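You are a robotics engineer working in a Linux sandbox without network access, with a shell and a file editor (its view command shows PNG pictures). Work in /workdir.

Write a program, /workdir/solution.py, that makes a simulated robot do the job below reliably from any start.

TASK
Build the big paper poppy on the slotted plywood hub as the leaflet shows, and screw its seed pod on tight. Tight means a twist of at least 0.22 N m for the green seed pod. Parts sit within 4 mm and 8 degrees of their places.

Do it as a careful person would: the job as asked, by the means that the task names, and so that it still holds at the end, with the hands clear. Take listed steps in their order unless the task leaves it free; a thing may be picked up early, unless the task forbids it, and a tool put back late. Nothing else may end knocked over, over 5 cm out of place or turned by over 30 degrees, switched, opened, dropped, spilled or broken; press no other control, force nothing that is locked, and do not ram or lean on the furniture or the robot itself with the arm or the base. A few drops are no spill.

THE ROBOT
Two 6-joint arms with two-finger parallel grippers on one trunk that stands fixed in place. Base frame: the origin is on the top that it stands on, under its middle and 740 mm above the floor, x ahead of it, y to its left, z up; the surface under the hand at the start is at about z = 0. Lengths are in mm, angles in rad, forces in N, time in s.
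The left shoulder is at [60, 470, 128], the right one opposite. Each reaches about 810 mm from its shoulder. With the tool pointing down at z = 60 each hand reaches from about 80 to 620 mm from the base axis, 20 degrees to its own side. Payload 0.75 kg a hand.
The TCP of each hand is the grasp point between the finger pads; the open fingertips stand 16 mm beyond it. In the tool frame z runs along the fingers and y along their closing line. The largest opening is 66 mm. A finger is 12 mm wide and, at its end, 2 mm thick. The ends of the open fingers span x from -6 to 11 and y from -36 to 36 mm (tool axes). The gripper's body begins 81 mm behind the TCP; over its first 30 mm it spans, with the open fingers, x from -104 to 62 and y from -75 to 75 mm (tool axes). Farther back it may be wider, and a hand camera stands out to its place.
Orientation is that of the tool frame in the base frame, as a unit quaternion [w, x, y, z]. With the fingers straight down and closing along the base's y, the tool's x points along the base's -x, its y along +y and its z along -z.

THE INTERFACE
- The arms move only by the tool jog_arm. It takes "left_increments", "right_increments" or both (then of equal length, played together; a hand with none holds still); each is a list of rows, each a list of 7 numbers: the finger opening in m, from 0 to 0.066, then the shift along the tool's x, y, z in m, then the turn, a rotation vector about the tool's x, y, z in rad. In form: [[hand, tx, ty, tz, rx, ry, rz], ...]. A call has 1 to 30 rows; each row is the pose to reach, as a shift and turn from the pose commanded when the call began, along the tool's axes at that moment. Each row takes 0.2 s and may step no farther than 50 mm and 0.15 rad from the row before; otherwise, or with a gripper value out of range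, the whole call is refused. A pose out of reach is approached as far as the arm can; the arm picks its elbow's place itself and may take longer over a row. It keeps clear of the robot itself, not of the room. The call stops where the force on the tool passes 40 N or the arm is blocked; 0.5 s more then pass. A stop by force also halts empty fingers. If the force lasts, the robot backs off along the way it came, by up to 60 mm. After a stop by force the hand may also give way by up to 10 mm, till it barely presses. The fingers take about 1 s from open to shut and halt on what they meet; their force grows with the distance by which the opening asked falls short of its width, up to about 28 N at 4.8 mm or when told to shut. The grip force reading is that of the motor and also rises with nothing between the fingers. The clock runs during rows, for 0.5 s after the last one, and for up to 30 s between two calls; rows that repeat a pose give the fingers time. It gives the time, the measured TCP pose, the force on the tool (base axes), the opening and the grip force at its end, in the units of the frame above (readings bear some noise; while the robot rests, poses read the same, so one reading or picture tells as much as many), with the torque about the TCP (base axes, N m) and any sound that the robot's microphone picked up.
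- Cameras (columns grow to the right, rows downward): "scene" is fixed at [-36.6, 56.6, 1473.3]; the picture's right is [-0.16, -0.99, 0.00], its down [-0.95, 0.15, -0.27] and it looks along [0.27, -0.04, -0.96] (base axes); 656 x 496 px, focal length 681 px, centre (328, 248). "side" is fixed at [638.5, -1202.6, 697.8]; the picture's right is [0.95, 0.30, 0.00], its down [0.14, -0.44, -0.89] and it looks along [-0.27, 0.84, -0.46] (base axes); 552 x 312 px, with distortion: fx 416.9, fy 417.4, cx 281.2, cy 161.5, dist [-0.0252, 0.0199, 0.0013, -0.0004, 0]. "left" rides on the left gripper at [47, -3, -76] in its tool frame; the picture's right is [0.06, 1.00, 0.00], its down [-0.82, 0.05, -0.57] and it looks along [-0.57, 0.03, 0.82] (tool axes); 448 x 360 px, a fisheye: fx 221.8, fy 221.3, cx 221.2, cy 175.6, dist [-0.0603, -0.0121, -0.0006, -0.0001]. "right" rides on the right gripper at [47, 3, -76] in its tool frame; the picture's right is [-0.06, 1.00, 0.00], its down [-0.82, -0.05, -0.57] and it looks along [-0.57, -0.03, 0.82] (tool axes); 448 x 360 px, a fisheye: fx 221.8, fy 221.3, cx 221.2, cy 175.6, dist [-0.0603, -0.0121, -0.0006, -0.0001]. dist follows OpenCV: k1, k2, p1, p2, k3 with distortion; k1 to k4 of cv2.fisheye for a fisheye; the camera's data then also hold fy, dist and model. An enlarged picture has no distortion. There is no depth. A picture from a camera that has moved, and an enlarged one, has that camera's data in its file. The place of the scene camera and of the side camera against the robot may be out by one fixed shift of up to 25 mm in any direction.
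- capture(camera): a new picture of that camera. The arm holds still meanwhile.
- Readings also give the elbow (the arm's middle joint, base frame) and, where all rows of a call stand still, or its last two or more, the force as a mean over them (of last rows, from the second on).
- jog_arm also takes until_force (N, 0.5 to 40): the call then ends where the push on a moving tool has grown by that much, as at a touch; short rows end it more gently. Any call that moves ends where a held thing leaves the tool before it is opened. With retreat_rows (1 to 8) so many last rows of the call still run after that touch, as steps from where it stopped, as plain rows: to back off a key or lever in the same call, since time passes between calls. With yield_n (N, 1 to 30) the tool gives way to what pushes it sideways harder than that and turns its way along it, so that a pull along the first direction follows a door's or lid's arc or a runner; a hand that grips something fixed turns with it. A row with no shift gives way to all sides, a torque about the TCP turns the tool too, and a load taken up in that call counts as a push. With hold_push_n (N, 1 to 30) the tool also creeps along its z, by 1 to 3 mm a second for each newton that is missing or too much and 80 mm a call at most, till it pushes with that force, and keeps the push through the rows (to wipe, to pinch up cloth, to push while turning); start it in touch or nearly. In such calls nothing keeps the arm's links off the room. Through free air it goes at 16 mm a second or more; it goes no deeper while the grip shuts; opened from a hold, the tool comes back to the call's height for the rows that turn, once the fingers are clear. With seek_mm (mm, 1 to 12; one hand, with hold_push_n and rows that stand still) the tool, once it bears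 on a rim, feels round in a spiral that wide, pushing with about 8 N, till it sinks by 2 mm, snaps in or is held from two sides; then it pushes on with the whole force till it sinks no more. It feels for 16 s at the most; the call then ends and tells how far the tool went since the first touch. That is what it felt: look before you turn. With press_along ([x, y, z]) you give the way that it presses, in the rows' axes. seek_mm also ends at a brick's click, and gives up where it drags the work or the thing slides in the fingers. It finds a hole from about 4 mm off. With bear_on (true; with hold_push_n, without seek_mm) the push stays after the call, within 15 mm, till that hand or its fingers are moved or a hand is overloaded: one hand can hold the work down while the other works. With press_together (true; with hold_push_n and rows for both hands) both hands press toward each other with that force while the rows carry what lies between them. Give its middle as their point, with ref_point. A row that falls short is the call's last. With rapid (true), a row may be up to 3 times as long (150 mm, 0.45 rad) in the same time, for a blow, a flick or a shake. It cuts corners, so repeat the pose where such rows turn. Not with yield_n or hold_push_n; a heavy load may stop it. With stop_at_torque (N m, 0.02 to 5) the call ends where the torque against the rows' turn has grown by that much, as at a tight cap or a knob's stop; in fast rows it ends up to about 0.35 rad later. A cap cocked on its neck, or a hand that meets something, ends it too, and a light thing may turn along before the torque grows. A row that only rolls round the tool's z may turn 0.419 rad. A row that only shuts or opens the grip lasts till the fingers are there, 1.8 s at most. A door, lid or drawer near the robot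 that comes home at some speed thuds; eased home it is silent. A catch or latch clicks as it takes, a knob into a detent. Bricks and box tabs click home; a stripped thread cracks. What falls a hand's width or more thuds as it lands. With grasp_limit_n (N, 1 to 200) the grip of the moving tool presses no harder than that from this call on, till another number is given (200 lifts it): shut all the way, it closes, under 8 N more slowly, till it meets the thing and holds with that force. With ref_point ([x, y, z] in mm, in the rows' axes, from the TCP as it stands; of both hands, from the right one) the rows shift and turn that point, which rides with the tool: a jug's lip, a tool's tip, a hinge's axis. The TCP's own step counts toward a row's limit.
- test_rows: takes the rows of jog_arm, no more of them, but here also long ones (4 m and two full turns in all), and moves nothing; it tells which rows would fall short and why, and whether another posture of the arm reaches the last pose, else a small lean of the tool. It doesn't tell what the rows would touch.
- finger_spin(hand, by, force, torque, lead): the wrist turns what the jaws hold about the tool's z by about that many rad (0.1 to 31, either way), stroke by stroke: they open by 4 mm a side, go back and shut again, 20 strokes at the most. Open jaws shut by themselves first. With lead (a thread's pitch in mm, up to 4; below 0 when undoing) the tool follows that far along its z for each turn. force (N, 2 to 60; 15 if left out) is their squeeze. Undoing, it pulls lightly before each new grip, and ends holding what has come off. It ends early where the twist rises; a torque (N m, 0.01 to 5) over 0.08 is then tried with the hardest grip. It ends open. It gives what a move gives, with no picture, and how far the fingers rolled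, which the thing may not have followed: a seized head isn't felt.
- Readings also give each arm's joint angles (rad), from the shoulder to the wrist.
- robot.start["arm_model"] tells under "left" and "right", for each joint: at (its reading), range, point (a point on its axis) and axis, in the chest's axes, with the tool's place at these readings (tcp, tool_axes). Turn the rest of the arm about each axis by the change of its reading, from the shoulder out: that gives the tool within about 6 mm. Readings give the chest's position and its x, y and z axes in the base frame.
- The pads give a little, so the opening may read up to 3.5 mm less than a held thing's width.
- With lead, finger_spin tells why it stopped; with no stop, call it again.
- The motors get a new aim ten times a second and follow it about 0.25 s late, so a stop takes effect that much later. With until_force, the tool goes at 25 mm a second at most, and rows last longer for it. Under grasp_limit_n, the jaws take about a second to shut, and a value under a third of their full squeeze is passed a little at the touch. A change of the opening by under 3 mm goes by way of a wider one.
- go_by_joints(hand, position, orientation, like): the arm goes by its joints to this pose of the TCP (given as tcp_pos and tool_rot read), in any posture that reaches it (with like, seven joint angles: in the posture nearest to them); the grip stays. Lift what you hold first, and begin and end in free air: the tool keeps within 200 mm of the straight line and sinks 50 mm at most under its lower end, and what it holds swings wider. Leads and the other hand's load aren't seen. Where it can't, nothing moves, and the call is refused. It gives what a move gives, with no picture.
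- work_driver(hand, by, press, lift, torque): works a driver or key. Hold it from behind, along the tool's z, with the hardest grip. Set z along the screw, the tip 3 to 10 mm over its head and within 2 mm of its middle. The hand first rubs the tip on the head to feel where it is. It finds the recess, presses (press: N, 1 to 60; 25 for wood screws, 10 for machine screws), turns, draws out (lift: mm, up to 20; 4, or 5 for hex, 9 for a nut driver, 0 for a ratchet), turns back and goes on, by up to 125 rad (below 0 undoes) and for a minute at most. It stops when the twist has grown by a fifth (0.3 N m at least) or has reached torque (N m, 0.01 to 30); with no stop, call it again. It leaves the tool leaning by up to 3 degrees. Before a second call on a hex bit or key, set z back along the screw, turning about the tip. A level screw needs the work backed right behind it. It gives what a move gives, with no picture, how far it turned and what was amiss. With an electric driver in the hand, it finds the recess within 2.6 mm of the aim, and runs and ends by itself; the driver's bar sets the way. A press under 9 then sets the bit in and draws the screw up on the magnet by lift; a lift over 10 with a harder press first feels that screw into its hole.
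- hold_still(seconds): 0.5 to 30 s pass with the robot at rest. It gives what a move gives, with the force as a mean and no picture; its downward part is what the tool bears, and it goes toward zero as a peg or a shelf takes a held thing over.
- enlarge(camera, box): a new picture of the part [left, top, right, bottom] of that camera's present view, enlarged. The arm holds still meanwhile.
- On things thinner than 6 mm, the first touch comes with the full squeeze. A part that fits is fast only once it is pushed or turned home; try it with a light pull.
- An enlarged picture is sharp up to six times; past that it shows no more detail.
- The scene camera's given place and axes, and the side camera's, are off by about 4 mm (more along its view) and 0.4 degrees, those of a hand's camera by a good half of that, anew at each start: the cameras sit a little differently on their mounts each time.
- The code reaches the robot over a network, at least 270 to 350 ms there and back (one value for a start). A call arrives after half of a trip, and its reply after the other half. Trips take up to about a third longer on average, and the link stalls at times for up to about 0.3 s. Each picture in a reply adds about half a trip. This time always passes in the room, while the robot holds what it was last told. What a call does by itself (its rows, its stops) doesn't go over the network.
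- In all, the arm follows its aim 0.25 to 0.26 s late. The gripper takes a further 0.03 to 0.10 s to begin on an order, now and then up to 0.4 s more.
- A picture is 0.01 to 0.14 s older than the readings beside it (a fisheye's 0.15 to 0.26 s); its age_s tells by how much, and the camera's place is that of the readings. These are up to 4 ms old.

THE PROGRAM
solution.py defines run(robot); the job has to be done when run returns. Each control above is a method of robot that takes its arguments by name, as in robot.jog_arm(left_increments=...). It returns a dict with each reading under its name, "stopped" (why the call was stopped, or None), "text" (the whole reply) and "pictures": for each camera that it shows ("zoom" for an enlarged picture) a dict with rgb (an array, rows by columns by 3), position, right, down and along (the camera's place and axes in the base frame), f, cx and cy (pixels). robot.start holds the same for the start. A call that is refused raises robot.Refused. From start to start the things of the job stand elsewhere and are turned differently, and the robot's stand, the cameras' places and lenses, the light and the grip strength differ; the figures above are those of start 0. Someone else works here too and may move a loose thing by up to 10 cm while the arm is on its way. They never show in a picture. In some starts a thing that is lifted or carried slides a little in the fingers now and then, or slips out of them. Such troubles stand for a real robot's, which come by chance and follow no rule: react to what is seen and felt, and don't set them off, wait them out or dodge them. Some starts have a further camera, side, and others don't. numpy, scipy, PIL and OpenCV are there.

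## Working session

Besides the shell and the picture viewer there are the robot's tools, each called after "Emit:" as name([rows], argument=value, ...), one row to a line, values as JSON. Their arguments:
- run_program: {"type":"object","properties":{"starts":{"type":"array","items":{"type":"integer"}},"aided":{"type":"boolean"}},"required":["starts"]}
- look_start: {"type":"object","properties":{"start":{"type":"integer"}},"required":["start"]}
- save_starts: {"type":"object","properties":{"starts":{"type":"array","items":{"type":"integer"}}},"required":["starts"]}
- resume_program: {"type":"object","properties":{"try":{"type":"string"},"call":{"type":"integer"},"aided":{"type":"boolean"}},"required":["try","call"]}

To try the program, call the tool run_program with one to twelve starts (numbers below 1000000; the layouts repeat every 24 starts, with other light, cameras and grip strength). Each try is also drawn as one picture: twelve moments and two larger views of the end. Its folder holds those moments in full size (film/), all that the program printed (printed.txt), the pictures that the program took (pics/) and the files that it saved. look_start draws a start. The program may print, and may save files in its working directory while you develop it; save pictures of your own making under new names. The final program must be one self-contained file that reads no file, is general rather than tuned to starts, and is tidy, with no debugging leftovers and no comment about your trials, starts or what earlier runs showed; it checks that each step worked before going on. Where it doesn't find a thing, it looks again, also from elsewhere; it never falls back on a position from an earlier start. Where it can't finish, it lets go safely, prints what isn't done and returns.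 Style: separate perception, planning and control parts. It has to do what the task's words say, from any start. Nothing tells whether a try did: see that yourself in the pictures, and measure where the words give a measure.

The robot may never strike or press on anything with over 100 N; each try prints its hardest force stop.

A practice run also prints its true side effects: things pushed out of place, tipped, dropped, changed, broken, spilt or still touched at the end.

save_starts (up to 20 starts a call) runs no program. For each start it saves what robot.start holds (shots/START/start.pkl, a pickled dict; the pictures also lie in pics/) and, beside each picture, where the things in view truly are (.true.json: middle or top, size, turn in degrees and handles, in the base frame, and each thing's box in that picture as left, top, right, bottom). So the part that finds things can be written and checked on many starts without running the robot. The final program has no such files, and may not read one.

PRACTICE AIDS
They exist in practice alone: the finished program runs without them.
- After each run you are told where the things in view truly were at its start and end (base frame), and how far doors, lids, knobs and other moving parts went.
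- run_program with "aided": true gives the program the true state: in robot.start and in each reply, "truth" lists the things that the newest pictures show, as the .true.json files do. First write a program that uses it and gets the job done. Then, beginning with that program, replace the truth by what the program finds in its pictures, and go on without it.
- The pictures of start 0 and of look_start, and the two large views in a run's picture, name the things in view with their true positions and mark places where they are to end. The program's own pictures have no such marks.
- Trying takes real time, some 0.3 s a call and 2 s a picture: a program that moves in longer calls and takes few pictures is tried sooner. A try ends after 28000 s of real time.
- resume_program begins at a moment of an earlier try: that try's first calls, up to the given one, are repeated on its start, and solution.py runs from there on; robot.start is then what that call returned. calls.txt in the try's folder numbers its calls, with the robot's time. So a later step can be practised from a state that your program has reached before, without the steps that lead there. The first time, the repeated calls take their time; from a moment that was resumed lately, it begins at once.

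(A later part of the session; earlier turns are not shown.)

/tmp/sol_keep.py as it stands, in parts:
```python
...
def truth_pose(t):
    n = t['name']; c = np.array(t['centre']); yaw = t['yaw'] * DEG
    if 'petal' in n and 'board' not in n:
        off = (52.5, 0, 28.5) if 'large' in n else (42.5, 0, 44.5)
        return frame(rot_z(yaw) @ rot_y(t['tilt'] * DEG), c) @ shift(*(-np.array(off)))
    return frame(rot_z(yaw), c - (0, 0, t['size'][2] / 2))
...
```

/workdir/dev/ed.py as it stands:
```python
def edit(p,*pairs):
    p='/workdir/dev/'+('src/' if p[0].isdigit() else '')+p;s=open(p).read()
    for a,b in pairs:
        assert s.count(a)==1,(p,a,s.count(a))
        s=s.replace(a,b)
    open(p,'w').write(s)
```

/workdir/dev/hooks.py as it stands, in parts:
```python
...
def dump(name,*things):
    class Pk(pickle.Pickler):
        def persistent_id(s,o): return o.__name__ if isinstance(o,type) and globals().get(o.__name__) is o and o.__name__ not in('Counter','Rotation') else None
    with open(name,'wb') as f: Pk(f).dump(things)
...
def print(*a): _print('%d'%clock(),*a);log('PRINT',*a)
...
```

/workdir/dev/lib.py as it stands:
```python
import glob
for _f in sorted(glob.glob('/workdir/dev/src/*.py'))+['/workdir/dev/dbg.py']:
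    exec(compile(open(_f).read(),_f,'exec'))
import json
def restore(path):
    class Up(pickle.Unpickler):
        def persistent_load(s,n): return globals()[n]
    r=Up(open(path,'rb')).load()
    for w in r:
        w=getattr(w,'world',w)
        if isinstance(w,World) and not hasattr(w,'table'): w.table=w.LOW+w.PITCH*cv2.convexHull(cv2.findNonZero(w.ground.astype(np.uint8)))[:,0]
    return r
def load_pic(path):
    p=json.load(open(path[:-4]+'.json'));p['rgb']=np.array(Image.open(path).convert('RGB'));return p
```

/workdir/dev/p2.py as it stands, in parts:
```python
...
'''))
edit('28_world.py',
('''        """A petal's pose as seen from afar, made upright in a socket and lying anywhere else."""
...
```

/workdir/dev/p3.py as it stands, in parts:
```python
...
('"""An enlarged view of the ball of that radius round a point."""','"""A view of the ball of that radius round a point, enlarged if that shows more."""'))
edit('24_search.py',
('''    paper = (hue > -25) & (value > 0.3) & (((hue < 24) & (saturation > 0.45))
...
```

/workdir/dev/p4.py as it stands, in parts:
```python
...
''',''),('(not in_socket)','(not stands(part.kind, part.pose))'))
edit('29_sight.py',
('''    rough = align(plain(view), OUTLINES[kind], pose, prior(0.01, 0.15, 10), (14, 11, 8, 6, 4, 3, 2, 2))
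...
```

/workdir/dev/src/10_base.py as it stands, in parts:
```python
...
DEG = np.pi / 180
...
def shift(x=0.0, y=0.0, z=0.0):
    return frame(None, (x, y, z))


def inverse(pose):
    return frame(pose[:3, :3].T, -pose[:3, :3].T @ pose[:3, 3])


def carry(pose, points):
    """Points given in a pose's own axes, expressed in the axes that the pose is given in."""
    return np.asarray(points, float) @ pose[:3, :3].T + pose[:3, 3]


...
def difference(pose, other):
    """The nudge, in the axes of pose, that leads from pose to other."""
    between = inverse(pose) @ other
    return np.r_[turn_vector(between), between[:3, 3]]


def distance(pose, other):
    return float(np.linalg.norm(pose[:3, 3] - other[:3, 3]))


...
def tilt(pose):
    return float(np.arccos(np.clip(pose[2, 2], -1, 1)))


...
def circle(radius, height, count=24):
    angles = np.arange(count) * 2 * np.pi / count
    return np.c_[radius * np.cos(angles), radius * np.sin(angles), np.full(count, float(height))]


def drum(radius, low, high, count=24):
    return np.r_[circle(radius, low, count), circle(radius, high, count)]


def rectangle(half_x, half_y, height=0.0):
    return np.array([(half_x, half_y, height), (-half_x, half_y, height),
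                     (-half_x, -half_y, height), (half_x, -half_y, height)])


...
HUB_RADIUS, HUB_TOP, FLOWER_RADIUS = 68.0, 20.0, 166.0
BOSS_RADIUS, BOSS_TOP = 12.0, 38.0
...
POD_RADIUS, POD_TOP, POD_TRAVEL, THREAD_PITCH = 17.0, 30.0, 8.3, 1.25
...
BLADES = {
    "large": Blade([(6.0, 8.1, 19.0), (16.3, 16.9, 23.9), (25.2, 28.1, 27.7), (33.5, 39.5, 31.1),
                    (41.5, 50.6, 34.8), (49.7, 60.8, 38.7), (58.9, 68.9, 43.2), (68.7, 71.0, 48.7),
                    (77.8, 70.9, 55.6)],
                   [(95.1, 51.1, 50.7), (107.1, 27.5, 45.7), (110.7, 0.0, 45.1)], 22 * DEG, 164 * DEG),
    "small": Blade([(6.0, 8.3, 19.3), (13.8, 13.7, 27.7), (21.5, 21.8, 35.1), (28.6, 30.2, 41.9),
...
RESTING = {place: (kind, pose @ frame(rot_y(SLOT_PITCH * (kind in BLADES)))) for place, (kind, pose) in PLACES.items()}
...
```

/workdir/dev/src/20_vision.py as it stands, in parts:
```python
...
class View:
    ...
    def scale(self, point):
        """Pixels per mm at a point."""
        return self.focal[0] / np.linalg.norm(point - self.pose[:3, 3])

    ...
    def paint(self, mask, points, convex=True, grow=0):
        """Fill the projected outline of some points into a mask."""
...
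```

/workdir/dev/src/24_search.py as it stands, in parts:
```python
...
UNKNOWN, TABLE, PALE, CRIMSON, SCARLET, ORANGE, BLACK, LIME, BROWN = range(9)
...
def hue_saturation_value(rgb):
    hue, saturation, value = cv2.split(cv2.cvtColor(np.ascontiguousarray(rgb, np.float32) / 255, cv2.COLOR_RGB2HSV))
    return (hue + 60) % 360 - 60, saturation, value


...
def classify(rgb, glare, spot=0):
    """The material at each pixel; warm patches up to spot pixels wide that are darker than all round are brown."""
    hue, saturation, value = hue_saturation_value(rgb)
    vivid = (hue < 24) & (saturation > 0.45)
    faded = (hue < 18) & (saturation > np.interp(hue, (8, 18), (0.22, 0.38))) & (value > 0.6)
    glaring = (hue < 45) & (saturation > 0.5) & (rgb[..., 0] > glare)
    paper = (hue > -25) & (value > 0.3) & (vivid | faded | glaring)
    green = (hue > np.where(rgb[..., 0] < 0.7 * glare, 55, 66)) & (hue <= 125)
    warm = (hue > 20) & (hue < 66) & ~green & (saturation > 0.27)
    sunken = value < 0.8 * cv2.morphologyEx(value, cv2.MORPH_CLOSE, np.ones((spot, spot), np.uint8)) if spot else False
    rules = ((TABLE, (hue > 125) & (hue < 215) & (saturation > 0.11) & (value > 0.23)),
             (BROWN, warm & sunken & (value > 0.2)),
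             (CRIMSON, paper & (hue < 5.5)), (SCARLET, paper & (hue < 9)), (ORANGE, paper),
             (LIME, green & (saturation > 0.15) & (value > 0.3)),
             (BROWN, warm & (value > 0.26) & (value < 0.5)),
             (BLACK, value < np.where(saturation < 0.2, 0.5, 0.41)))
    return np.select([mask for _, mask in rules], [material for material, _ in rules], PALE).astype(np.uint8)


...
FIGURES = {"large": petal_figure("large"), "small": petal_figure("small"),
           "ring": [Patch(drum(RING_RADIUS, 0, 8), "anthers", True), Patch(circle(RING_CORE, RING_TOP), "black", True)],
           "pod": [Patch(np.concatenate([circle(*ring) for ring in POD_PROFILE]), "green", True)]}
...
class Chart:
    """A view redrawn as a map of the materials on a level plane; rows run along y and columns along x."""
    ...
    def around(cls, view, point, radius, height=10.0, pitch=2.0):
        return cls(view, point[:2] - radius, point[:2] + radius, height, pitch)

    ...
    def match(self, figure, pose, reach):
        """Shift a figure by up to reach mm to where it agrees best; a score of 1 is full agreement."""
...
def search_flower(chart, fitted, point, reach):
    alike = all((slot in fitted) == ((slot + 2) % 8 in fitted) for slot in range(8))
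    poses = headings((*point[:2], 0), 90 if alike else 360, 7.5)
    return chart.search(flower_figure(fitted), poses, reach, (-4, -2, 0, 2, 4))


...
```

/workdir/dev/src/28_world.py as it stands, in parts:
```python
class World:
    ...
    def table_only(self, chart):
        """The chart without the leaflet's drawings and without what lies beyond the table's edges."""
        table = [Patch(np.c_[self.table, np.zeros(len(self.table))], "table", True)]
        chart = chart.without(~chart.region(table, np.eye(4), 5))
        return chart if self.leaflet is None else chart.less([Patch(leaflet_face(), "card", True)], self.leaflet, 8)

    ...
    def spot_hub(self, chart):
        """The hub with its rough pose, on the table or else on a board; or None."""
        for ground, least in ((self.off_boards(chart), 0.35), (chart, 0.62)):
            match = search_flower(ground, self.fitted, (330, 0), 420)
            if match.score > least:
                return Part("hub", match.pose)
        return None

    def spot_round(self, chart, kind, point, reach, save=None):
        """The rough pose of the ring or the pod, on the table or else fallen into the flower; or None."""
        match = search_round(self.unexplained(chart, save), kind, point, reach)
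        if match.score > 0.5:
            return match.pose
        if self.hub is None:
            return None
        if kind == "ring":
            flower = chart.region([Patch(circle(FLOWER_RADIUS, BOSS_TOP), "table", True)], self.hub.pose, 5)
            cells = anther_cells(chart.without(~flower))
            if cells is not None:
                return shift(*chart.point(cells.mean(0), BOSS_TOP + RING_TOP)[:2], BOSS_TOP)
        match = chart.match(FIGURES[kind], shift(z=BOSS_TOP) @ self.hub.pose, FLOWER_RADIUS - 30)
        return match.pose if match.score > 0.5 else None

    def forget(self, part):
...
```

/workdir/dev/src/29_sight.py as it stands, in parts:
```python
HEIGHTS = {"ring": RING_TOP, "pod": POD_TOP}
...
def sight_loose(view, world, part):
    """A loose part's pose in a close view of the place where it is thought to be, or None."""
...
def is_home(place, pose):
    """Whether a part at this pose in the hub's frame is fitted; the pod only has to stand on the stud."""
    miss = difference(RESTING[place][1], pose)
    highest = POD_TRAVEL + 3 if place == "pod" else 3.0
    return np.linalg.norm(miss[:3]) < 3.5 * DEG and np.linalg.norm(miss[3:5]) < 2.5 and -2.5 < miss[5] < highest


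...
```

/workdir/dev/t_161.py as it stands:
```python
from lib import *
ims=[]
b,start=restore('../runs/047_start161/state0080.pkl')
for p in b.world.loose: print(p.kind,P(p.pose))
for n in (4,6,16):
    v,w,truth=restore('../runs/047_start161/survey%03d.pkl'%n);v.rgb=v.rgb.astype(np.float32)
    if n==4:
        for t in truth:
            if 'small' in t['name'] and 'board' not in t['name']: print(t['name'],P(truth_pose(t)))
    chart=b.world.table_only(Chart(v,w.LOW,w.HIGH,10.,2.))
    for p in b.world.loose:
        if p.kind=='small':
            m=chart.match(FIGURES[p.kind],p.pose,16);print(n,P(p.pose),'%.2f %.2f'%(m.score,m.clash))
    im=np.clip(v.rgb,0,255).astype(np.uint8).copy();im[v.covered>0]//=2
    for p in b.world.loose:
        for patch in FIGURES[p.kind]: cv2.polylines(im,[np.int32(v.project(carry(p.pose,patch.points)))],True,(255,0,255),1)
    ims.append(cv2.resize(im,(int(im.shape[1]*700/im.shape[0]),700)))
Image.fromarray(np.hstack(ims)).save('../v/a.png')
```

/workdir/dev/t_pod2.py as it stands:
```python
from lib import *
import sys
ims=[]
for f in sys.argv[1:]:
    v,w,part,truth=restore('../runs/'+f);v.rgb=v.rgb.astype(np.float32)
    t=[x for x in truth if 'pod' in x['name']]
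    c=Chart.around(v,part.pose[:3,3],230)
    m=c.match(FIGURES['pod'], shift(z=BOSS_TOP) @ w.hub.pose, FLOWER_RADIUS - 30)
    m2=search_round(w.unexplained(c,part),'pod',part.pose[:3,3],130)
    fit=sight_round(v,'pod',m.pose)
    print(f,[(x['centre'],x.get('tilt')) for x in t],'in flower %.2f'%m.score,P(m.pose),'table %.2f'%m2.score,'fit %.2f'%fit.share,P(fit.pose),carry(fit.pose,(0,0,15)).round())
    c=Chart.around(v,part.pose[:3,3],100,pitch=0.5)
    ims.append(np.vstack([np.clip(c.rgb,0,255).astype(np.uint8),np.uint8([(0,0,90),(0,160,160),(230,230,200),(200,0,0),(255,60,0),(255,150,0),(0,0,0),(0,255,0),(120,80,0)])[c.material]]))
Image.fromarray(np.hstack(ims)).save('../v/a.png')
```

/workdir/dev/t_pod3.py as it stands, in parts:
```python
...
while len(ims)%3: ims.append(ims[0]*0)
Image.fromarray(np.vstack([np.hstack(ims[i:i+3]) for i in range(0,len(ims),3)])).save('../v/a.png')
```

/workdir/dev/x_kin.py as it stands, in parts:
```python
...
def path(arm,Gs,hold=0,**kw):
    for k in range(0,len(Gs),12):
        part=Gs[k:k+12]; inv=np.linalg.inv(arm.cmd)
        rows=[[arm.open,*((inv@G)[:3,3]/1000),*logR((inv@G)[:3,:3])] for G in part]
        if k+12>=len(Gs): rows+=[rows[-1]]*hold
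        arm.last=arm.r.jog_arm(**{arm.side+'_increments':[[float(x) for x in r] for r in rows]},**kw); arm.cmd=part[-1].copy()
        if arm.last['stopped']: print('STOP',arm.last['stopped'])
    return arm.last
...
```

View /workdir/v/a.png

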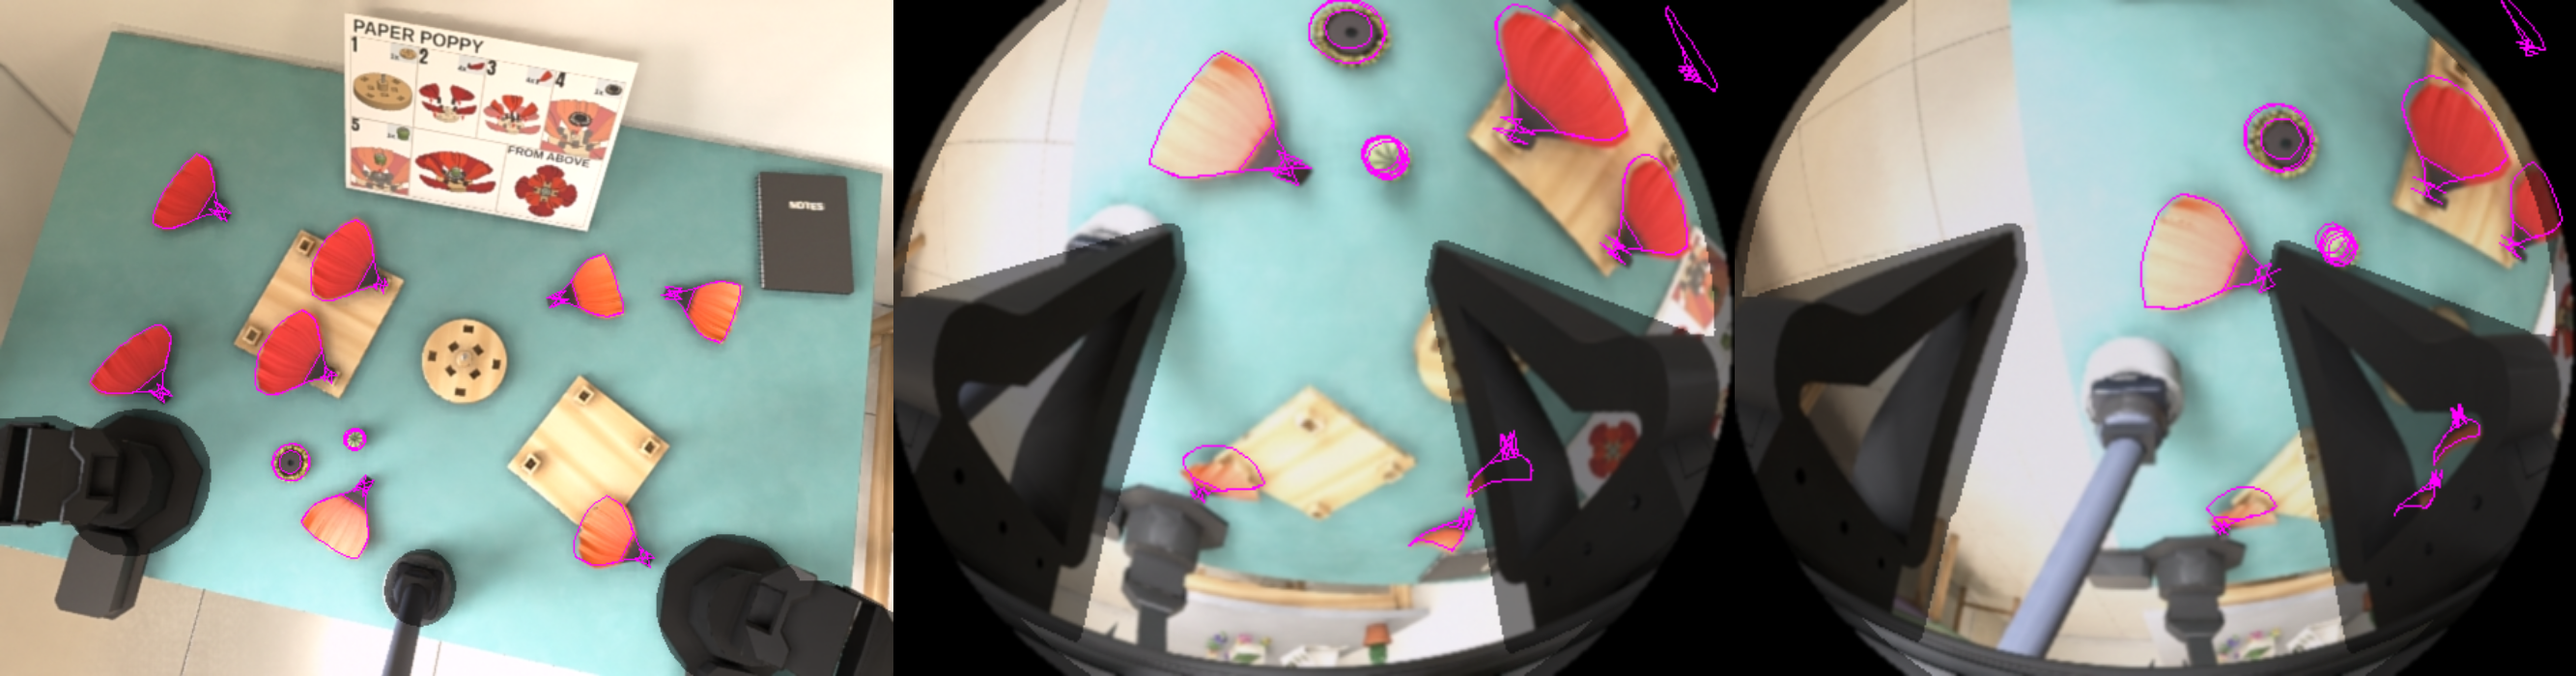

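```bash
cd /workdir/dev; cat > t_col.py <<'E'
from lib import *
import random
rs=np.random.RandomState(0)
fs=sorted(glob.glob('../runs/04[57]_start*/survey*.pkl'))[::2]+sorted(glob.glob('../runs/04[57]_start*/loose*.pkl'))
print(len(fs))
S={k:[] for k in('large','small','wood','pod')}
for i,f in enumerate(fs):
    r=restore(f);v,w,truth=r[0],r[1],r[-1];v.rgb=v.rgb.astype(np.float32)
    if w.hub is None: continue
    masks={k:np.zeros_like(v.covered) for k in S};anyp=np.zeros_like(v.covered)
    things=[(k,truth_pose(t),t) for t in truth for k in('large','small','pod','ring') if k in t['name'] and 'board' not in t['name']]
    for k,pose,t in things:
        local=carry(inverse(v.pose),pose[:3,3])
        if local[2]<30 or pose[2,3]<-20: continue
        m=np.zeros_like(v.covered)
        for patch in FIGURES[k]: v.paint(anyp,carry(pose,patch.points),True,14*v.scale(pose[:3,3]))
        if k in BLADES and np.linalg.norm(pose[:2,3]-w.hub.pose[:2,3])>230 and t.get('tilt',0)<50:
            v.paint(m,carry(pose,BLADES[k].coloured),False);e=int(2*14*v.scale(pose[:3,3]))+1
            masks[k]|=cv2.erode(m,np.ones((e,e),np.uint8))
    for b in w.boards:
        pts=carry(b.pose,rectangle(b.half[0]-18,b.half[1]-18,12))
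        pts=np.concatenate([np.linspace(pts[j],pts[(j+1)%len(pts)],10) for j in range(len(pts))])
        if (carry(inverse(v.pose),pts)[:,2]>30).all(): v.paint(masks['wood'],pts,False)
    if carry(inverse(v.pose),w.hub.pose[:3,3])[2]>30: v.paint(anyp,carry(w.hub.pose,drum(180,0,100)),True)
    masks['wood']&=1-anyp
    if len(truth)<6: masks['wood']*=0
    for k in('large','small','wood'):
        px=v.rgb[(masks[k]>0)&(v.covered==0)]
        if len(px)>100: px=px[rs.choice(len(px),150)];S[k].append(np.c_[px,np.full(len(px),v.glare),np.full(len(px),i)])
S={k:np.concatenate(x) for k,x in S.items() if x};pickle.dump((S,fs),open('/tmp/col.pkl','wb'));print({k:len(x) for k,x in S.items()})
E
time python3 t_col.py; cat > t_col2.py <<'E'
from lib import *
S,fs=pickle.load(open('/tmp/col.pkl','rb'))
im=np.full((700,1800,3),255,np.uint8)
for k,c in(('wood',(0,0,255)),('large',(200,0,0)),('small',(255,150,0))):
    x=S[k];h,s,v=[a[0] for a in hue_saturation_value(x[None,:,:3])]
    clip=x[:,0]>x[:,3]
    mat=np.array([classify(x[None,i:i+150,:3].astype(np.float32),x[i,3])[0] for i in range(0,len(x),150)]).ravel()
    paper=np.isin(mat,(CRIMSON,SCARLET,ORANGE)).reshape(-1,150).mean(1)
    print(k,'paper share: mean %.3f'%paper.mean(),np.percentile(paper,[0,1,2,5,50,95,99]).round(2),'lime %.4f'%(mat==LIME).mean())
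    for j,sel in enumerate((~clip,clip)):
        for a,b in zip(h[sel],s[sel]):
            if -10<a<80: cv2.circle(im,(int((a+10)*10)+900*j,int(700-b*700)),1,c,-1)
for j in(0,1):
    for a in range(0,80,10): cv2.line(im,((a+10)*10+900*j,0),((a+10)*10+900*j,700),(180,180,180));cv2.putText(im,str(a),((a+10)*10+900*j,690),0,.5,(0,0,0))
for b in range(1,10): cv2.line(im,(0,700-70*b),(1800,700-70*b),(180,180,180));cv2.putText(im,str(b/10),(0,700-70*b),0,.5,(0,0,0))
Image.fromarray(im).save('../v/a.png')
E
python3 t_col2.py
```

```text
716
{'large': 18600, 'small': 18750, 'wood': 49500}
wood paper share: mean 0.000 [0.   0.   0.   0.   0.   0.   0.01] lime 0.0300
large paper share: mean 0.999 [0.97 0.98 0.99 1.   1.   1.   1.  ] lime 0.0000
small paper share: mean 0.917 [0.01 0.03 0.14 0.37 1.   1.   1.  ] lime 0.0000
real	0m5.488s
user	0m3.033s
sys	0m0.811s
```

View /workdir/v/a.png

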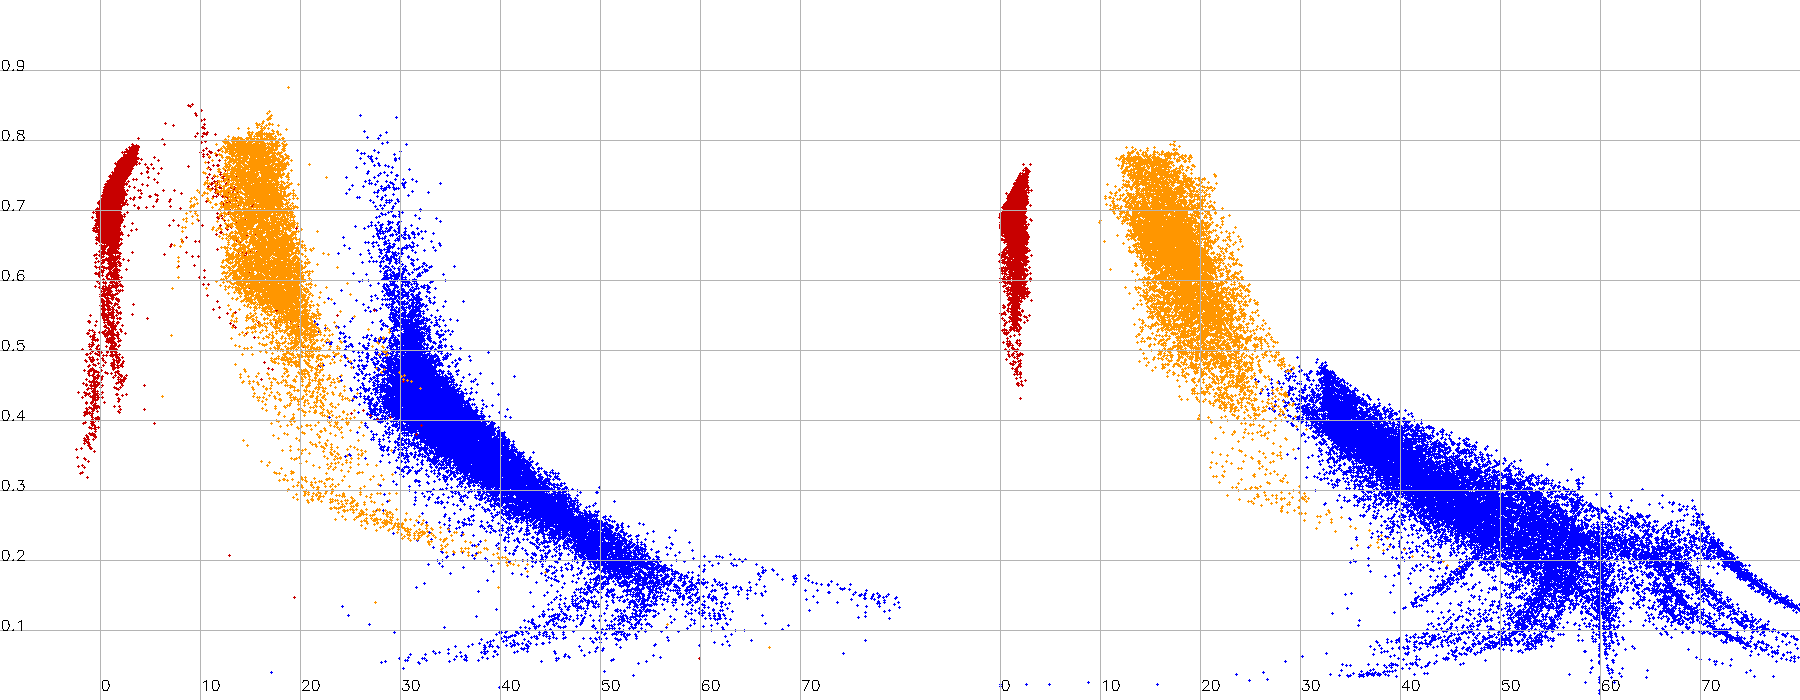

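```bash
cd /workdir/dev; cp -r src src_bak5; cat > /tmp/e.py <<'E'
from ed import edit
edit('24_search.py',
('''    glaring = (hue < 45) & (saturation > 0.5) & (rgb[..., 0] > glare)
    paper = (hue > -25) & (value > 0.3) & (vivid | faded | glaring)
    green = (hue > np.where(rgb[..., 0] < 0.7 * glare, 55, 66)) & (hue <= 125)
''','''    exposure = rgb[..., 0] / glare
    glaring = (hue < 45) & (saturation > 0.5) & (exposure > 1)
    washed_out = (hue < np.interp(saturation, (0.2, 0.3, 0.42), (38, 31, 27))) & (saturation > 0.2) & (exposure > 0.93)
    paper = (hue > -25) & (value > 0.3) & (vivid | faded | glaring | washed_out)
    green = (hue > np.where(exposure < 0.7, 55, 66)) & (hue <= 125) & (exposure < 0.97)
'''))
E
PYTHONPATH=.:$PYTHONPATH python3 /tmp/e.py; python3 t_col2.py; python3 t_161.py | grep "136.0"; python3 - <<'E'
import pickle,numpy as np,sys
sys.path.insert(0,'.')
from lib import *
S,fs=pickle.load(open('/tmp/col.pkl','rb'))
x=S['small'];h,s,v=[a[0] for a in hue_saturation_value(x[None,:,:3])]
sel=(s<0.45)&(h>18);print(np.percentile(x[sel,0]/x[sel,3],[1,5,25,50,75]))
x=S['wood'];h,s,v=[a[0] for a in hue_saturation_value(x[None,:,:3])]
sel=(s>0.15)&(h>66)&(h<125);print(np.percentile(x[sel,0]/x[sel,3],[0,1,5,25,50,75]))
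E
cat t1.py | head -40
```

```text
wood paper share: mean 0.002 [0.   0.   0.   0.   0.   0.   0.06] lime 0.0009
large paper share: mean 0.999 [0.97 0.98 0.99 1.   1.   1.   1.  ] lime 0.0000
small paper share: mean 0.978 [0.05 0.75 0.79 0.89 1.   1.   1.  ] lime 0.0000
small [136.0 113.6 3.9 | yaw 160.0 tilt 41.0]
4 [136.0 113.6 3.9 | yaw 160.0 tilt 41.0] 0.64 0.17
6 [136.0 113.6 3.9 | yaw 160.0 tilt 41.0] -0.41 0.70
16 [136.0 113.6 3.9 | yaw 160.0 tilt 41.0] -0.45 0.69
[0.38 0.89 0.94 0.97 1.03]
[0.89 0.91 1.02 1.03 1.03 1.03]
exec(open('/workdir/dev/lib.py').read())
import sys
T=pickle.load(open('truth.pkl','rb'))
for n in map(int,sys.argv[1:]):
    st=pickle.load(open(f'/workdir/shots/{n}/start.pkl','rb'));p=st['pictures']['scene'];v=View(p,camera_pose(p),table_brightness(p))
    t0=time.time();c=Chart(v,(-100,-760),(760,760));m0=c.material.copy();items=[]
    lf=search_leaflet(Chart(v,(200,-560),(900,560),0,4));F=[Patch(leaflet_face(),'card',True)];c.erase(F,lf.pose);items.append((F,lf.pose))
    t1=time.time();c2=copy.copy(c);c2.material=c.material.copy();B=search_boards(c2)
    for b in B: items.append(([Patch(rectangle(*b.half,12),'wood',True)],b.pose));
    t2=time.time();h=search_flower(c2,(),np.array([300,0]),400);items.append((flower_figure(()),h.pose));c.erase(flower_figure(()),h.pose)
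    t3=time.time();ps=search_petals(c,('large','small'));items+=[(FIGURES[k],m.pose) for k,m in ps]
    t4=time.time();rp={k:c.search(FIGURES[k],[shift(300,0)],600) for k in('ring','pod')};items+=[(FIGURES[k],m.pose) for k,m in rp.items()]
    tr=T[n]
    def err(kind,pose):
        c=[truth_pose(t) for t in tr if kind in t['name'] and 'board' not in t['name']];b=min(c,key=lambda q:distance(q,pose));d=pose[:3,3]-b[:3,3]
        return '%d,%d'%tuple(d[:2])+(' y%d t%d'%(wrap(heading(pose)-heading(b),np.pi/2 if kind=='hub' else 2*np.pi)/DEG,(tilt(pose)-tilt(b))/DEG) if kind not in('ring','pod') else '')
    L=[t for t in tr if t['name']=='leaflet'][0];Lp=truth_pose(L)@frame(rot_z(np.pi/2))
    print(n,'leaf %.2f'%lf.score,difference(Lp,lf.pose)[[2,3,4]].round(2),'boards',[ '%d,%d'%tuple(min((b.pose[:2,3]-t['centre'][:2] for t in tr if 'board' in t['name']),key=np.linalg.norm)) for b in B],'hub %.2f'%h.score,err('hub',h.pose),*['%s %.2f %s'%(k,m.score,err(k,m.pose)) for k,m in rp.items()],'t',np.diff([t0,t1,t2,t3,t4]).round(1))
    print('   ',' | '.join('%s %.2f %s'%(k[0],m.score,err(k,m.pose)) for k,m in ps))
    Image.fromarray(chart_image(m0,c,items)).save(f'/tmp/ch{n}.png')
```

```bash
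cd /workdir/dev; python3 - <<'E'
import sys
sys.path.insert(0,'.')
from lib import *
b,start=restore('../runs/047_start161/state0080.pkl')
p=b.world.loose[6]
for n in (4,6,16):
    v,w,truth=restore('../runs/047_start161/survey%03d.pkl'%n);v.rgb=v.rgb.astype(np.float32)
    m=v.paint(np.zeros_like(v.covered),carry(p.pose,BLADES['small'].coloured),False);m=cv2.erode(m,np.ones((5,5),np.uint8))
    px=v.rgb[m>0];h,s,val=[a[0] for a in hue_saturation_value(px[None])]
    q=[10,50,90]
    print(n,v.glare,v.rgb.reshape(-1,3).max(0),np.percentile(px,q,axis=0).round().tolist(),np.percentile(h,q).round(),np.percentile(s,q).round(2))
    for bd in w.boards:
        m=v.paint(np.zeros_like(v.covered),carry(bd.pose,rectangle(bd.half[0]-30,bd.half[1]-30,12)),False)&(1-v.covered)
        if m.sum()>50:
            px=v.rgb[m>0];h,s,val=[a[0] for a in hue_saturation_value(px[None])]
            print('   wood',np.percentile(px,q,axis=0).round().tolist(),np.percentile(h,q).round(),np.percentile(s,q).round(2))
E
grep -n "gains" src/*.py
```

```text
4 264.2623 [271.5  262.75 261.  ] [[253.0, 153.0, 116.0], [257.0, 185.0, 149.0], [260.0, 214.0, 174.0]] [14. 20. 29.] [0.32 0.42 0.54]
   wood [[258.0, 216.0, 156.0], [262.0, 241.0, 186.0], [263.0, 251.0, 204.0]] [35. 43. 48.] [0.22 0.29 0.39]
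   wood [[172.0, 61.0, 56.0], [227.0, 131.0, 94.0], [245.0, 189.0, 138.0]] [ 2. 27. 31.] [0.41 0.48 0.75]
6 264.2623 [250.   240.25 245.88] [[234.0, 173.0, 147.0], [237.0, 203.0, 174.0], [238.0, 225.0, 192.0]] [18. 28. 44.] [0.19 0.27 0.38]
   wood [[239.0, 222.0, 172.0], [240.0, 236.0, 198.0], [241.0, 237.0, 216.0]] [45. 52. 54.] [0.1  0.18 0.28]
   wood [[159.0, 63.0, 60.0], [214.0, 89.0, 74.0], [232.0, 175.0, 126.0]] [ 1. 13. 32.] [0.4  0.5  0.73]
16 264.2623 [237.75 225.38 231.  ] [[222.0, 166.0, 141.0], [224.0, 194.0, 166.0], [226.0, 214.0, 183.0]] [19. 29. 46.] [0.18 0.26 0.37]
   wood [[225.0, 209.0, 163.0], [227.0, 222.0, 184.0], [228.0, 224.0, 198.0]] [44. 52. 55.] [0.13 0.19 0.28]
   wood [[141.0, 57.0, 53.0], [207.0, 69.0, 63.0], [220.0, 175.0, 126.0]] [ 1.  4. 33.] [0.37 0.62 0.74]
src/20_vision.py:14:    def __init__(self, picture, pose, gains, angles=None, tool=None):
src/20_vision.py:15:        self.rgb = cv2.GaussianBlur(np.asarray(picture["rgb"], np.float32), (0, 0), 0.6) * gains
src/20_vision.py:20:        self.pose, self.angles, self.tool, self.glare = pose, angles, tool, 248 * gains[0]
src/24_search.py:32:    """The gains that give the table top its usual colour in a camera's pictures."""
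src/26_rig.py:22:        self.gains = {camera: white_balance(picture) for camera, picture in start["pictures"].items()}
src/26_rig.py:29:        view = View(picture, self.mounts[side], self.gains[side])
src/26_rig.py:57:            return View(picture, shift(*self.scene_shift) @ camera_pose(picture), self.gains[camera])
src/26_rig.py:60:        return View(picture, tool @ self.mount(camera), self.gains[camera], angles, tool)
src/40_control.py:11:    """Moves one tool along true poses, against the friction and sag of its soft joints.
```

```bash
cd /workdir/dev; cat > /tmp/e.py <<'E'
from ed import edit
edit('24_search.py',
('''(hue <= 125) & (exposure < 0.97)
''','''(hue <= 125) & ((exposure < 0.97) | (saturation > 0.28))
'''))
edit('20_vision.py',
('''        self.pose, self.angles, self.tool, self.glare = pose, angles, tool, 248 * gains[0]
''','''        self.pose, self.angles, self.tool = pose, angles, tool
        self.glare = 0.975 * max(np.percentile(self.rgb[..., 0], 99.5), 205 * gains[0])  # where red burns out
'''))
E
PYTHONPATH=.:$PYTHONPATH python3 /tmp/e.py; cat >> lib.py <<'E'
def reglare(v):
    v.rgb=v.rgb.astype(np.float32);v.glare=0.975*max(np.percentile(v.rgb[...,0],99.5),205*v.glare/248)
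E
sed -i 's/;v.rgb=v.rgb.astype(np.float32)/;reglare(v)/' t_col.py t_161.py t_pod2.py; python3 t_col.py; python3 t_col2.py; python3 t_161.py | grep "136.0"
```

```text
716
{'large': 18600, 'small': 18750, 'wood': 49500}
wood paper share: mean 0.002 [0.   0.   0.   0.   0.   0.   0.05] lime 0.0001
large paper share: mean 0.999 [0.97 0.98 0.99 1.   1.   1.   1.  ] lime 0.0000
small paper share: mean 0.988 [0.73 0.79 0.8  0.91 1.   1.   1.  ] lime 0.0000
small [136.0 113.6 3.9 | yaw 160.0 tilt 41.0]
4 [136.0 113.6 3.9 | yaw 160.0 tilt 41.0] 0.64 0.17
6 [136.0 113.6 3.9 | yaw 160.0 tilt 41.0] 0.37 0.31
16 [136.0 113.6 3.9 | yaw 160.0 tilt 41.0] 0.35 0.29
```

View /workdir/v/a.png

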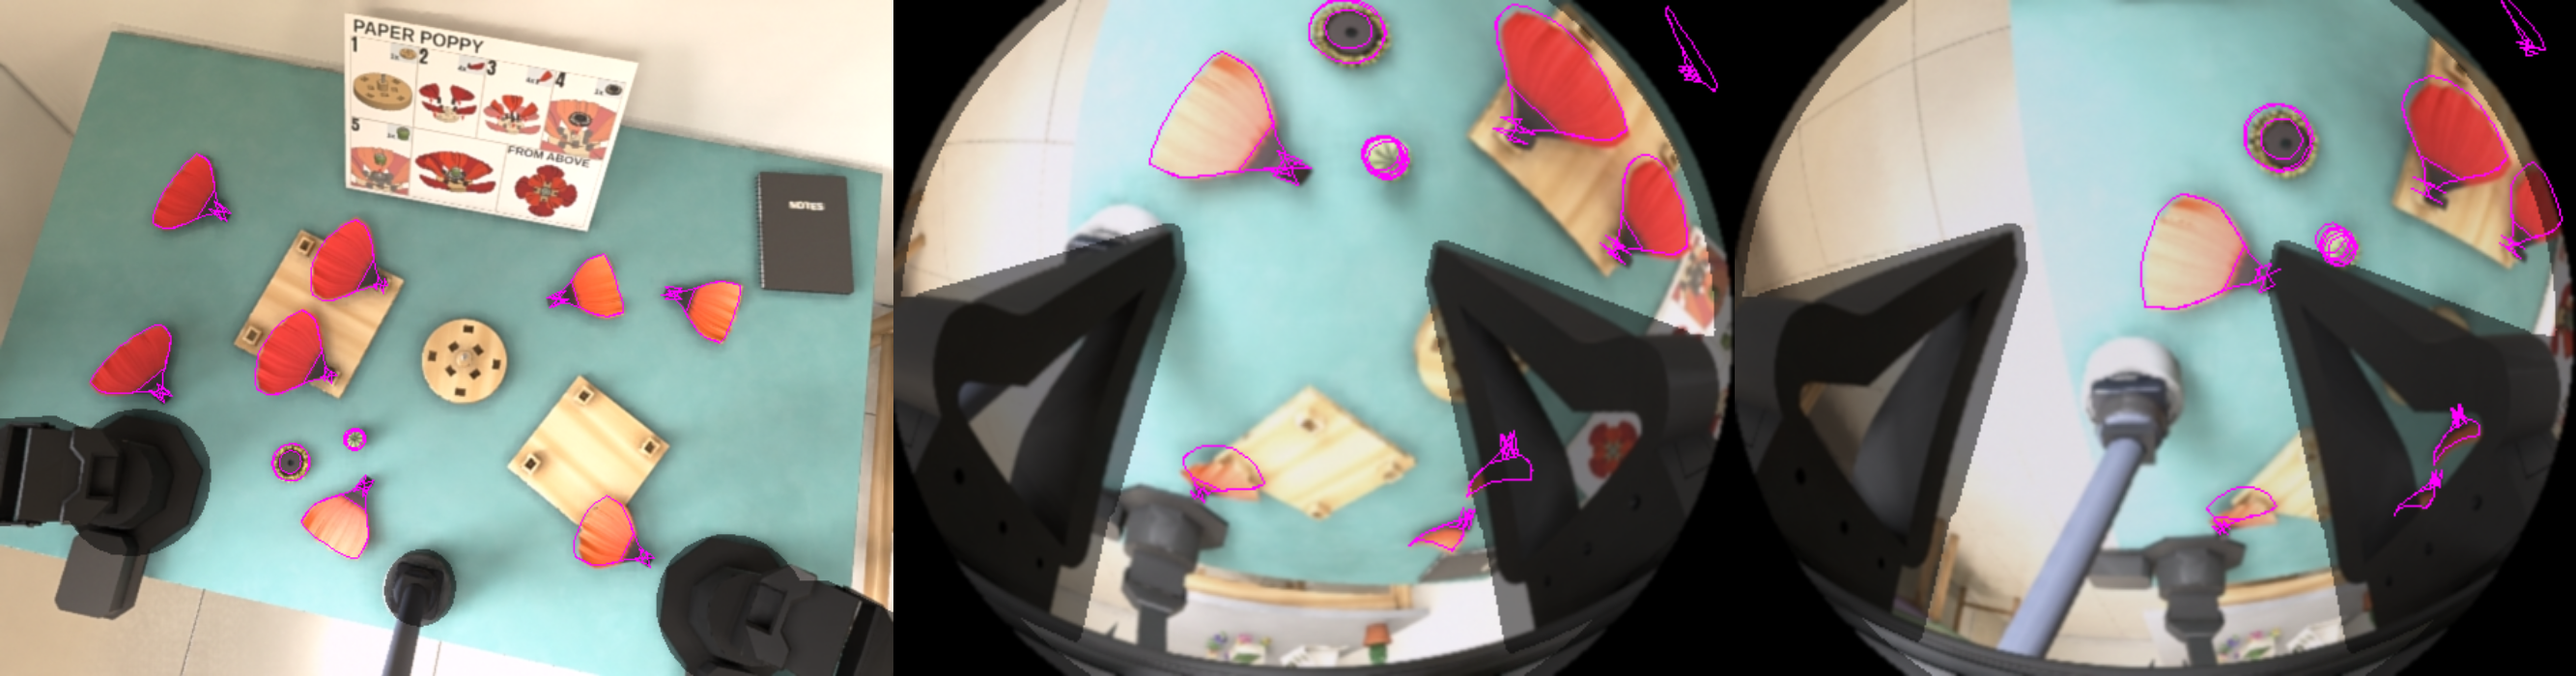

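```bash
cd /workdir/dev; cat > t_pod4.py <<'E'
from lib import *
fs=sorted(glob.glob('../runs/04[0-7]_start*/survey*.pkl'))+sorted(glob.glob('../runs/04[57]_start*/loose*.pkl'))
pos=[];neg=[]
for f in fs:
    r=restore(f);v,w,truth=r[0],r[1],r[-1];reglare(v)
    if w.hub is None or 'pod' in w.fitted or len(w.fitted)<4: continue
    if distance(v.pose@shift(z=0),w.hub.pose)>450 and v.tool is not None: continue
    t=[x for x in truth if 'pod' in x['name'] and 'board' not in x['name']]
    c=w.table_only(Chart.around(v,w.hub.pose[:3,3],260))
    m=c.match(FIGURES['pod'], shift(z=BOSS_TOP) @ w.hub.pose, FLOWER_RADIUS - 30)
    ok=bool(t) and np.linalg.norm(np.subtract(t[0]['centre'][:2],m.pose[:2,3]))<35
    (pos if ok else neg).append((round(m.score,2),f[8:]))
print(len(pos),sorted(s for s,_ in pos));print(len(neg),sorted(neg)[-12:])
E
python3 t_pod4.py
```

```text
84 [np.float32(-0.0), np.float32(-0.0), np.float32(-0.0), np.float32(-0.0), np.float32(0.0), np.float32(0.01), np.float32(0.03), np.float32(0.04), np.float32(0.07), np.float32(0.07), np.float32(0.08), np.float32(0.08), np.float32(0.13), np.float32(0.15), np.float32(0.16), np.float32(0.16), np.float32(0.17), np.float32(0.18), np.float32(0.19), np.float32(0.21), np.float32(0.23), np.float32(0.23), np.float32(0.23), np.float32(0.24), np.float32(0.25), np.float32(0.26), np.float32(0.26), np.float32(0.27), np.float32(0.28), np.float32(0.3), np.float32(0.3), np.float32(0.31), np.float32(0.32), np.float32(0.32), np.float32(0.33), np.float32(0.33), np.float32(0.34), np.float32(0.35), np.float32(0.36), np.float32(0.36), np.float32(0.36), np.float32(0.37), np.float32(0.38), np.float32(0.39), np.float32(0.39), np.float32(0.4), np.float32(0.4), np.float32(0.42), np.float32(0.44), np.float32(0.44), np.float32(0.44), np.float32(0.44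), np.float32(0.44), np.float32(0.45), np.float32(0.45), np.float32(0.45), np.float32(0.46), np.float32(0.46), np.float32(0.47), np.float32(0.47), np.float32(0.47), np.float32(0.47), np.float32(0.47), np.float32(0.47), np.float32(0.48), np.float32(0.48), np.float32(0.48), np.float32(0.48), np.float32(0.49), np.float32(0.49), np.float32(0.49), np.float32(0.5), np.float32(0.5), np.float32(0.5), np.float32(0.51), np.float32(0.53), np.float32(0.53), np.float32(0.57), np.float32(0.58), np.float32(0.59), np.float32(0.59), np.float32(0.6), np.float32(0.6), np.float32(0.71)]
301 [(np.float32(0.04), '042_start49/survey008.pkl'), (np.float32(0.04), '043_start49/survey007.pkl'), (np.float32(0.04), '043_start49/survey016.pkl'), (np.float32(0.04), '043_start49/survey030.pkl'), (np.float32(0.04), '044_start73/survey025.pkl'), (np.float32(0.04), '045_start75/loose139.pkl'), (np.float32(0.04), '045_start77/loose147.pkl'), (np.float32(0.04), '045_start95/loose133.pkl'), (np.float32(0.04), '047_start161/survey119.pkl'), (np.float32(0.05), '047_start161/loose185.pkl'), (np.float32(0.05), '047_start161/survey076.pkl'), (np.float32(0.05), '047_start161/survey078.pkl')]
```

```bash
cd /workdir/dev; cat > /tmp/e.py <<'E'
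from ed import edit
edit('28_world.py',
('''        match = chart.match(FIGURES[kind], shift(z=BOSS_TOP) @ self.hub.pose, FLOWER_RADIUS - 30)
        return match.pose if match.score > 0.5 else None
''','''        match = chart.match(FIGURES[kind], shift(z=BOSS_TOP) @ self.hub.pose, FLOWER_RADIUS - 30)
        return match.pose if match.score > (0.15 if kind == "pod" else 0.5) else None
'''),
('''            match = search_flower(ground, self.fitted, (330, 0), 420)
''','''            match = search_flower(ground, self.fitted, (330, 0), 700)
'''))
edit('29_sight.py',
('''    """Whether a part at this pose in the hub's frame is fitted; the pod only has to stand on the stud."""
    miss = difference(RESTING[place][1], pose)
    highest = POD_TRAVEL + 3 if place == "pod" else 3.0
''','''    """Whether a part at this pose in the hub's frame is fitted; ring and pod only have to be on the stud."""
    miss = difference(RESTING[place][1], pose)
    highest = POD_TRAVEL + 3 if place in ("ring", "pod") else 3.0
'''))
E
PYTHONPATH=.:$PYTHONPATH python3 /tmp/e.py; cat > t_reg.py <<'E'
import sys,glob
src,kinds,out=sys.argv[1],sys.argv[2].split(','),sys.argv[3]
exec(open('/workdir/dev/lib.py').read().replace('/dev/src/','/dev/%s/'%src))
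res={}
for f in sorted(glob.glob('../runs/04[57]_start*/loose*.pkl')):
    v,w,part,truth=restore(f);v.rgb=v.rgb.astype(np.float32)
    if part.kind not in kinds: continue
    if src=='src': reglare(v)
    fit=sight_loose(v,w,part)
    c=[t for t in truth if part.kind in t['name'] and 'board' not in t['name']]
    if not c: res[f]=(part.kind,fit and fit.share,None,None,None);continue
    mid=lambda pose:carry(pose,(0,0,HEIGHTS[part.kind]/2)) if part.kind in HEIGHTS else pose[:3,3]
    tm=lambda t:np.array(t['centre']) if part.kind in HEIGHTS else truth_pose(t)[:3,3]
    t=min(c,key=lambda t:np.linalg.norm(tm(t)-mid(fit.pose if fit else part.pose)))
    res[f]=(part.kind,fit and round(fit.share,2),round(float(np.linalg.norm(tm(t)-mid(fit.pose if fit else part.pose)))),fit and round(tilt(fit.pose)/DEG),t.get('tilt',0))
pickle.dump(res,open(out,'wb'))
E
cat > t_regcmp.py <<'E'
import pickle,sys
a,b=[pickle.load(open(f,'rb')) for f in sys.argv[1:3]]
def good(r): return bool(r[1]) and r[2] is not None and r[2]<16 and (r[0] in('large','small') or abs(r[3]-r[4])<20)
print(len(a),'good',sum(map(good,a.values())),sum(map(good,b.values())))
for f in a:
    if not good(b[f]) and (b[f][1] or (b[f][2] or 999)<100) or good(a[f])!=good(b[f]) : print(f[8:],a[f],b[f])
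E
export OMP_NUM_THREADS=1; time (python3 t_reg.py src_bak5 ring,pod /tmp/ra.pkl & python3 t_reg.py src ring,pod /tmp/rb.pkl; wait); python3 t_regcmp.py /tmp/ra.pkl /tmp/rb.pkl
```

```text
186 good 143 155
045_start17/loose012.pkl ('pod', None, 71, None, 0) ('pod', None, 71, None, 0)
047_start144/loose211.pkl ('pod', None, 9, None, 40) ('pod', 0.82, 4, 41, 40)
047_start144/loose212.pkl ('pod', None, 9, None, 40) ('pod', 0.87, 13, 50, 40)
047_start144/loose213.pkl ('pod', None, 9, None, 40) ('pod', 0.88, 4, 39, 40)
047_start157/loose163.pkl ('ring', None, 3, None, 38) ('ring', None, 3, None, 38)
047_start157/loose175.pkl ('pod', None, 14, None, 0) ('pod', 0.96, 2, 0, 0)
047_start157/loose176.pkl ('pod', 0.97, 4, 24, 0) ('pod', 0.97, 4, 24, 0)
047_start157/loose186.pkl ('pod', None, 160, None, 60) ('pod', 0.74, 39, 115, 60)
047_start157/loose193.pkl ('pod', None, 3, None, 78) ('pod', None, 3, None, 78)
047_start161/loose152.pkl ('ring', 0.76, 8, 4, 36) ('ring', 0.76, 8, 4, 36)
047_start161/loose177.pkl ('pod', None, 9, None, 42) ('pod', 0.93, 7, 32, 42)
047_start161/loose178.pkl ('pod', None, 9, None, 42) ('pod', 0.94, 7, 18, 42)
047_start161/loose179.pkl ('pod', None, 9, None, 42) ('pod', 0.96, 7, 31, 42)
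047_start163/loose211.pkl ('pod', None, 5, None, 124) ('pod', 0.99, 7, 125, 124)
047_start163/loose212.pkl ('pod', 1.0, 17, 124, 124) ('pod', 1.0, 17, 124, 124)
047_start163/loose236.pkl ('pod', None, 8, None, 145) ('pod', 0.99, 7, 145, 145)
047_start165/loose016.pkl ('pod', 0.85, 28, 55, 0) ('pod', 0.85, 28, 55, 0)
047_start165/loose192.pkl ('pod', None, 8, None, 142) ('pod', 0.9, 3, 155, 142)
047_start165/loose202.pkl ('pod', None, 2, None, 54) ('pod', 0.94, 2, 52, 54)
047_start165/loose203.pkl ('pod', None, 2, None, 54) ('pod', 0.98, 9, 62, 54)
047_start165/loose204.pkl ('pod', None, 2, None, 54) ('pod', 0.98, 2, 42, 54)
real	1m0.572s
user	1m50.714s
sys	0m0.990s
```

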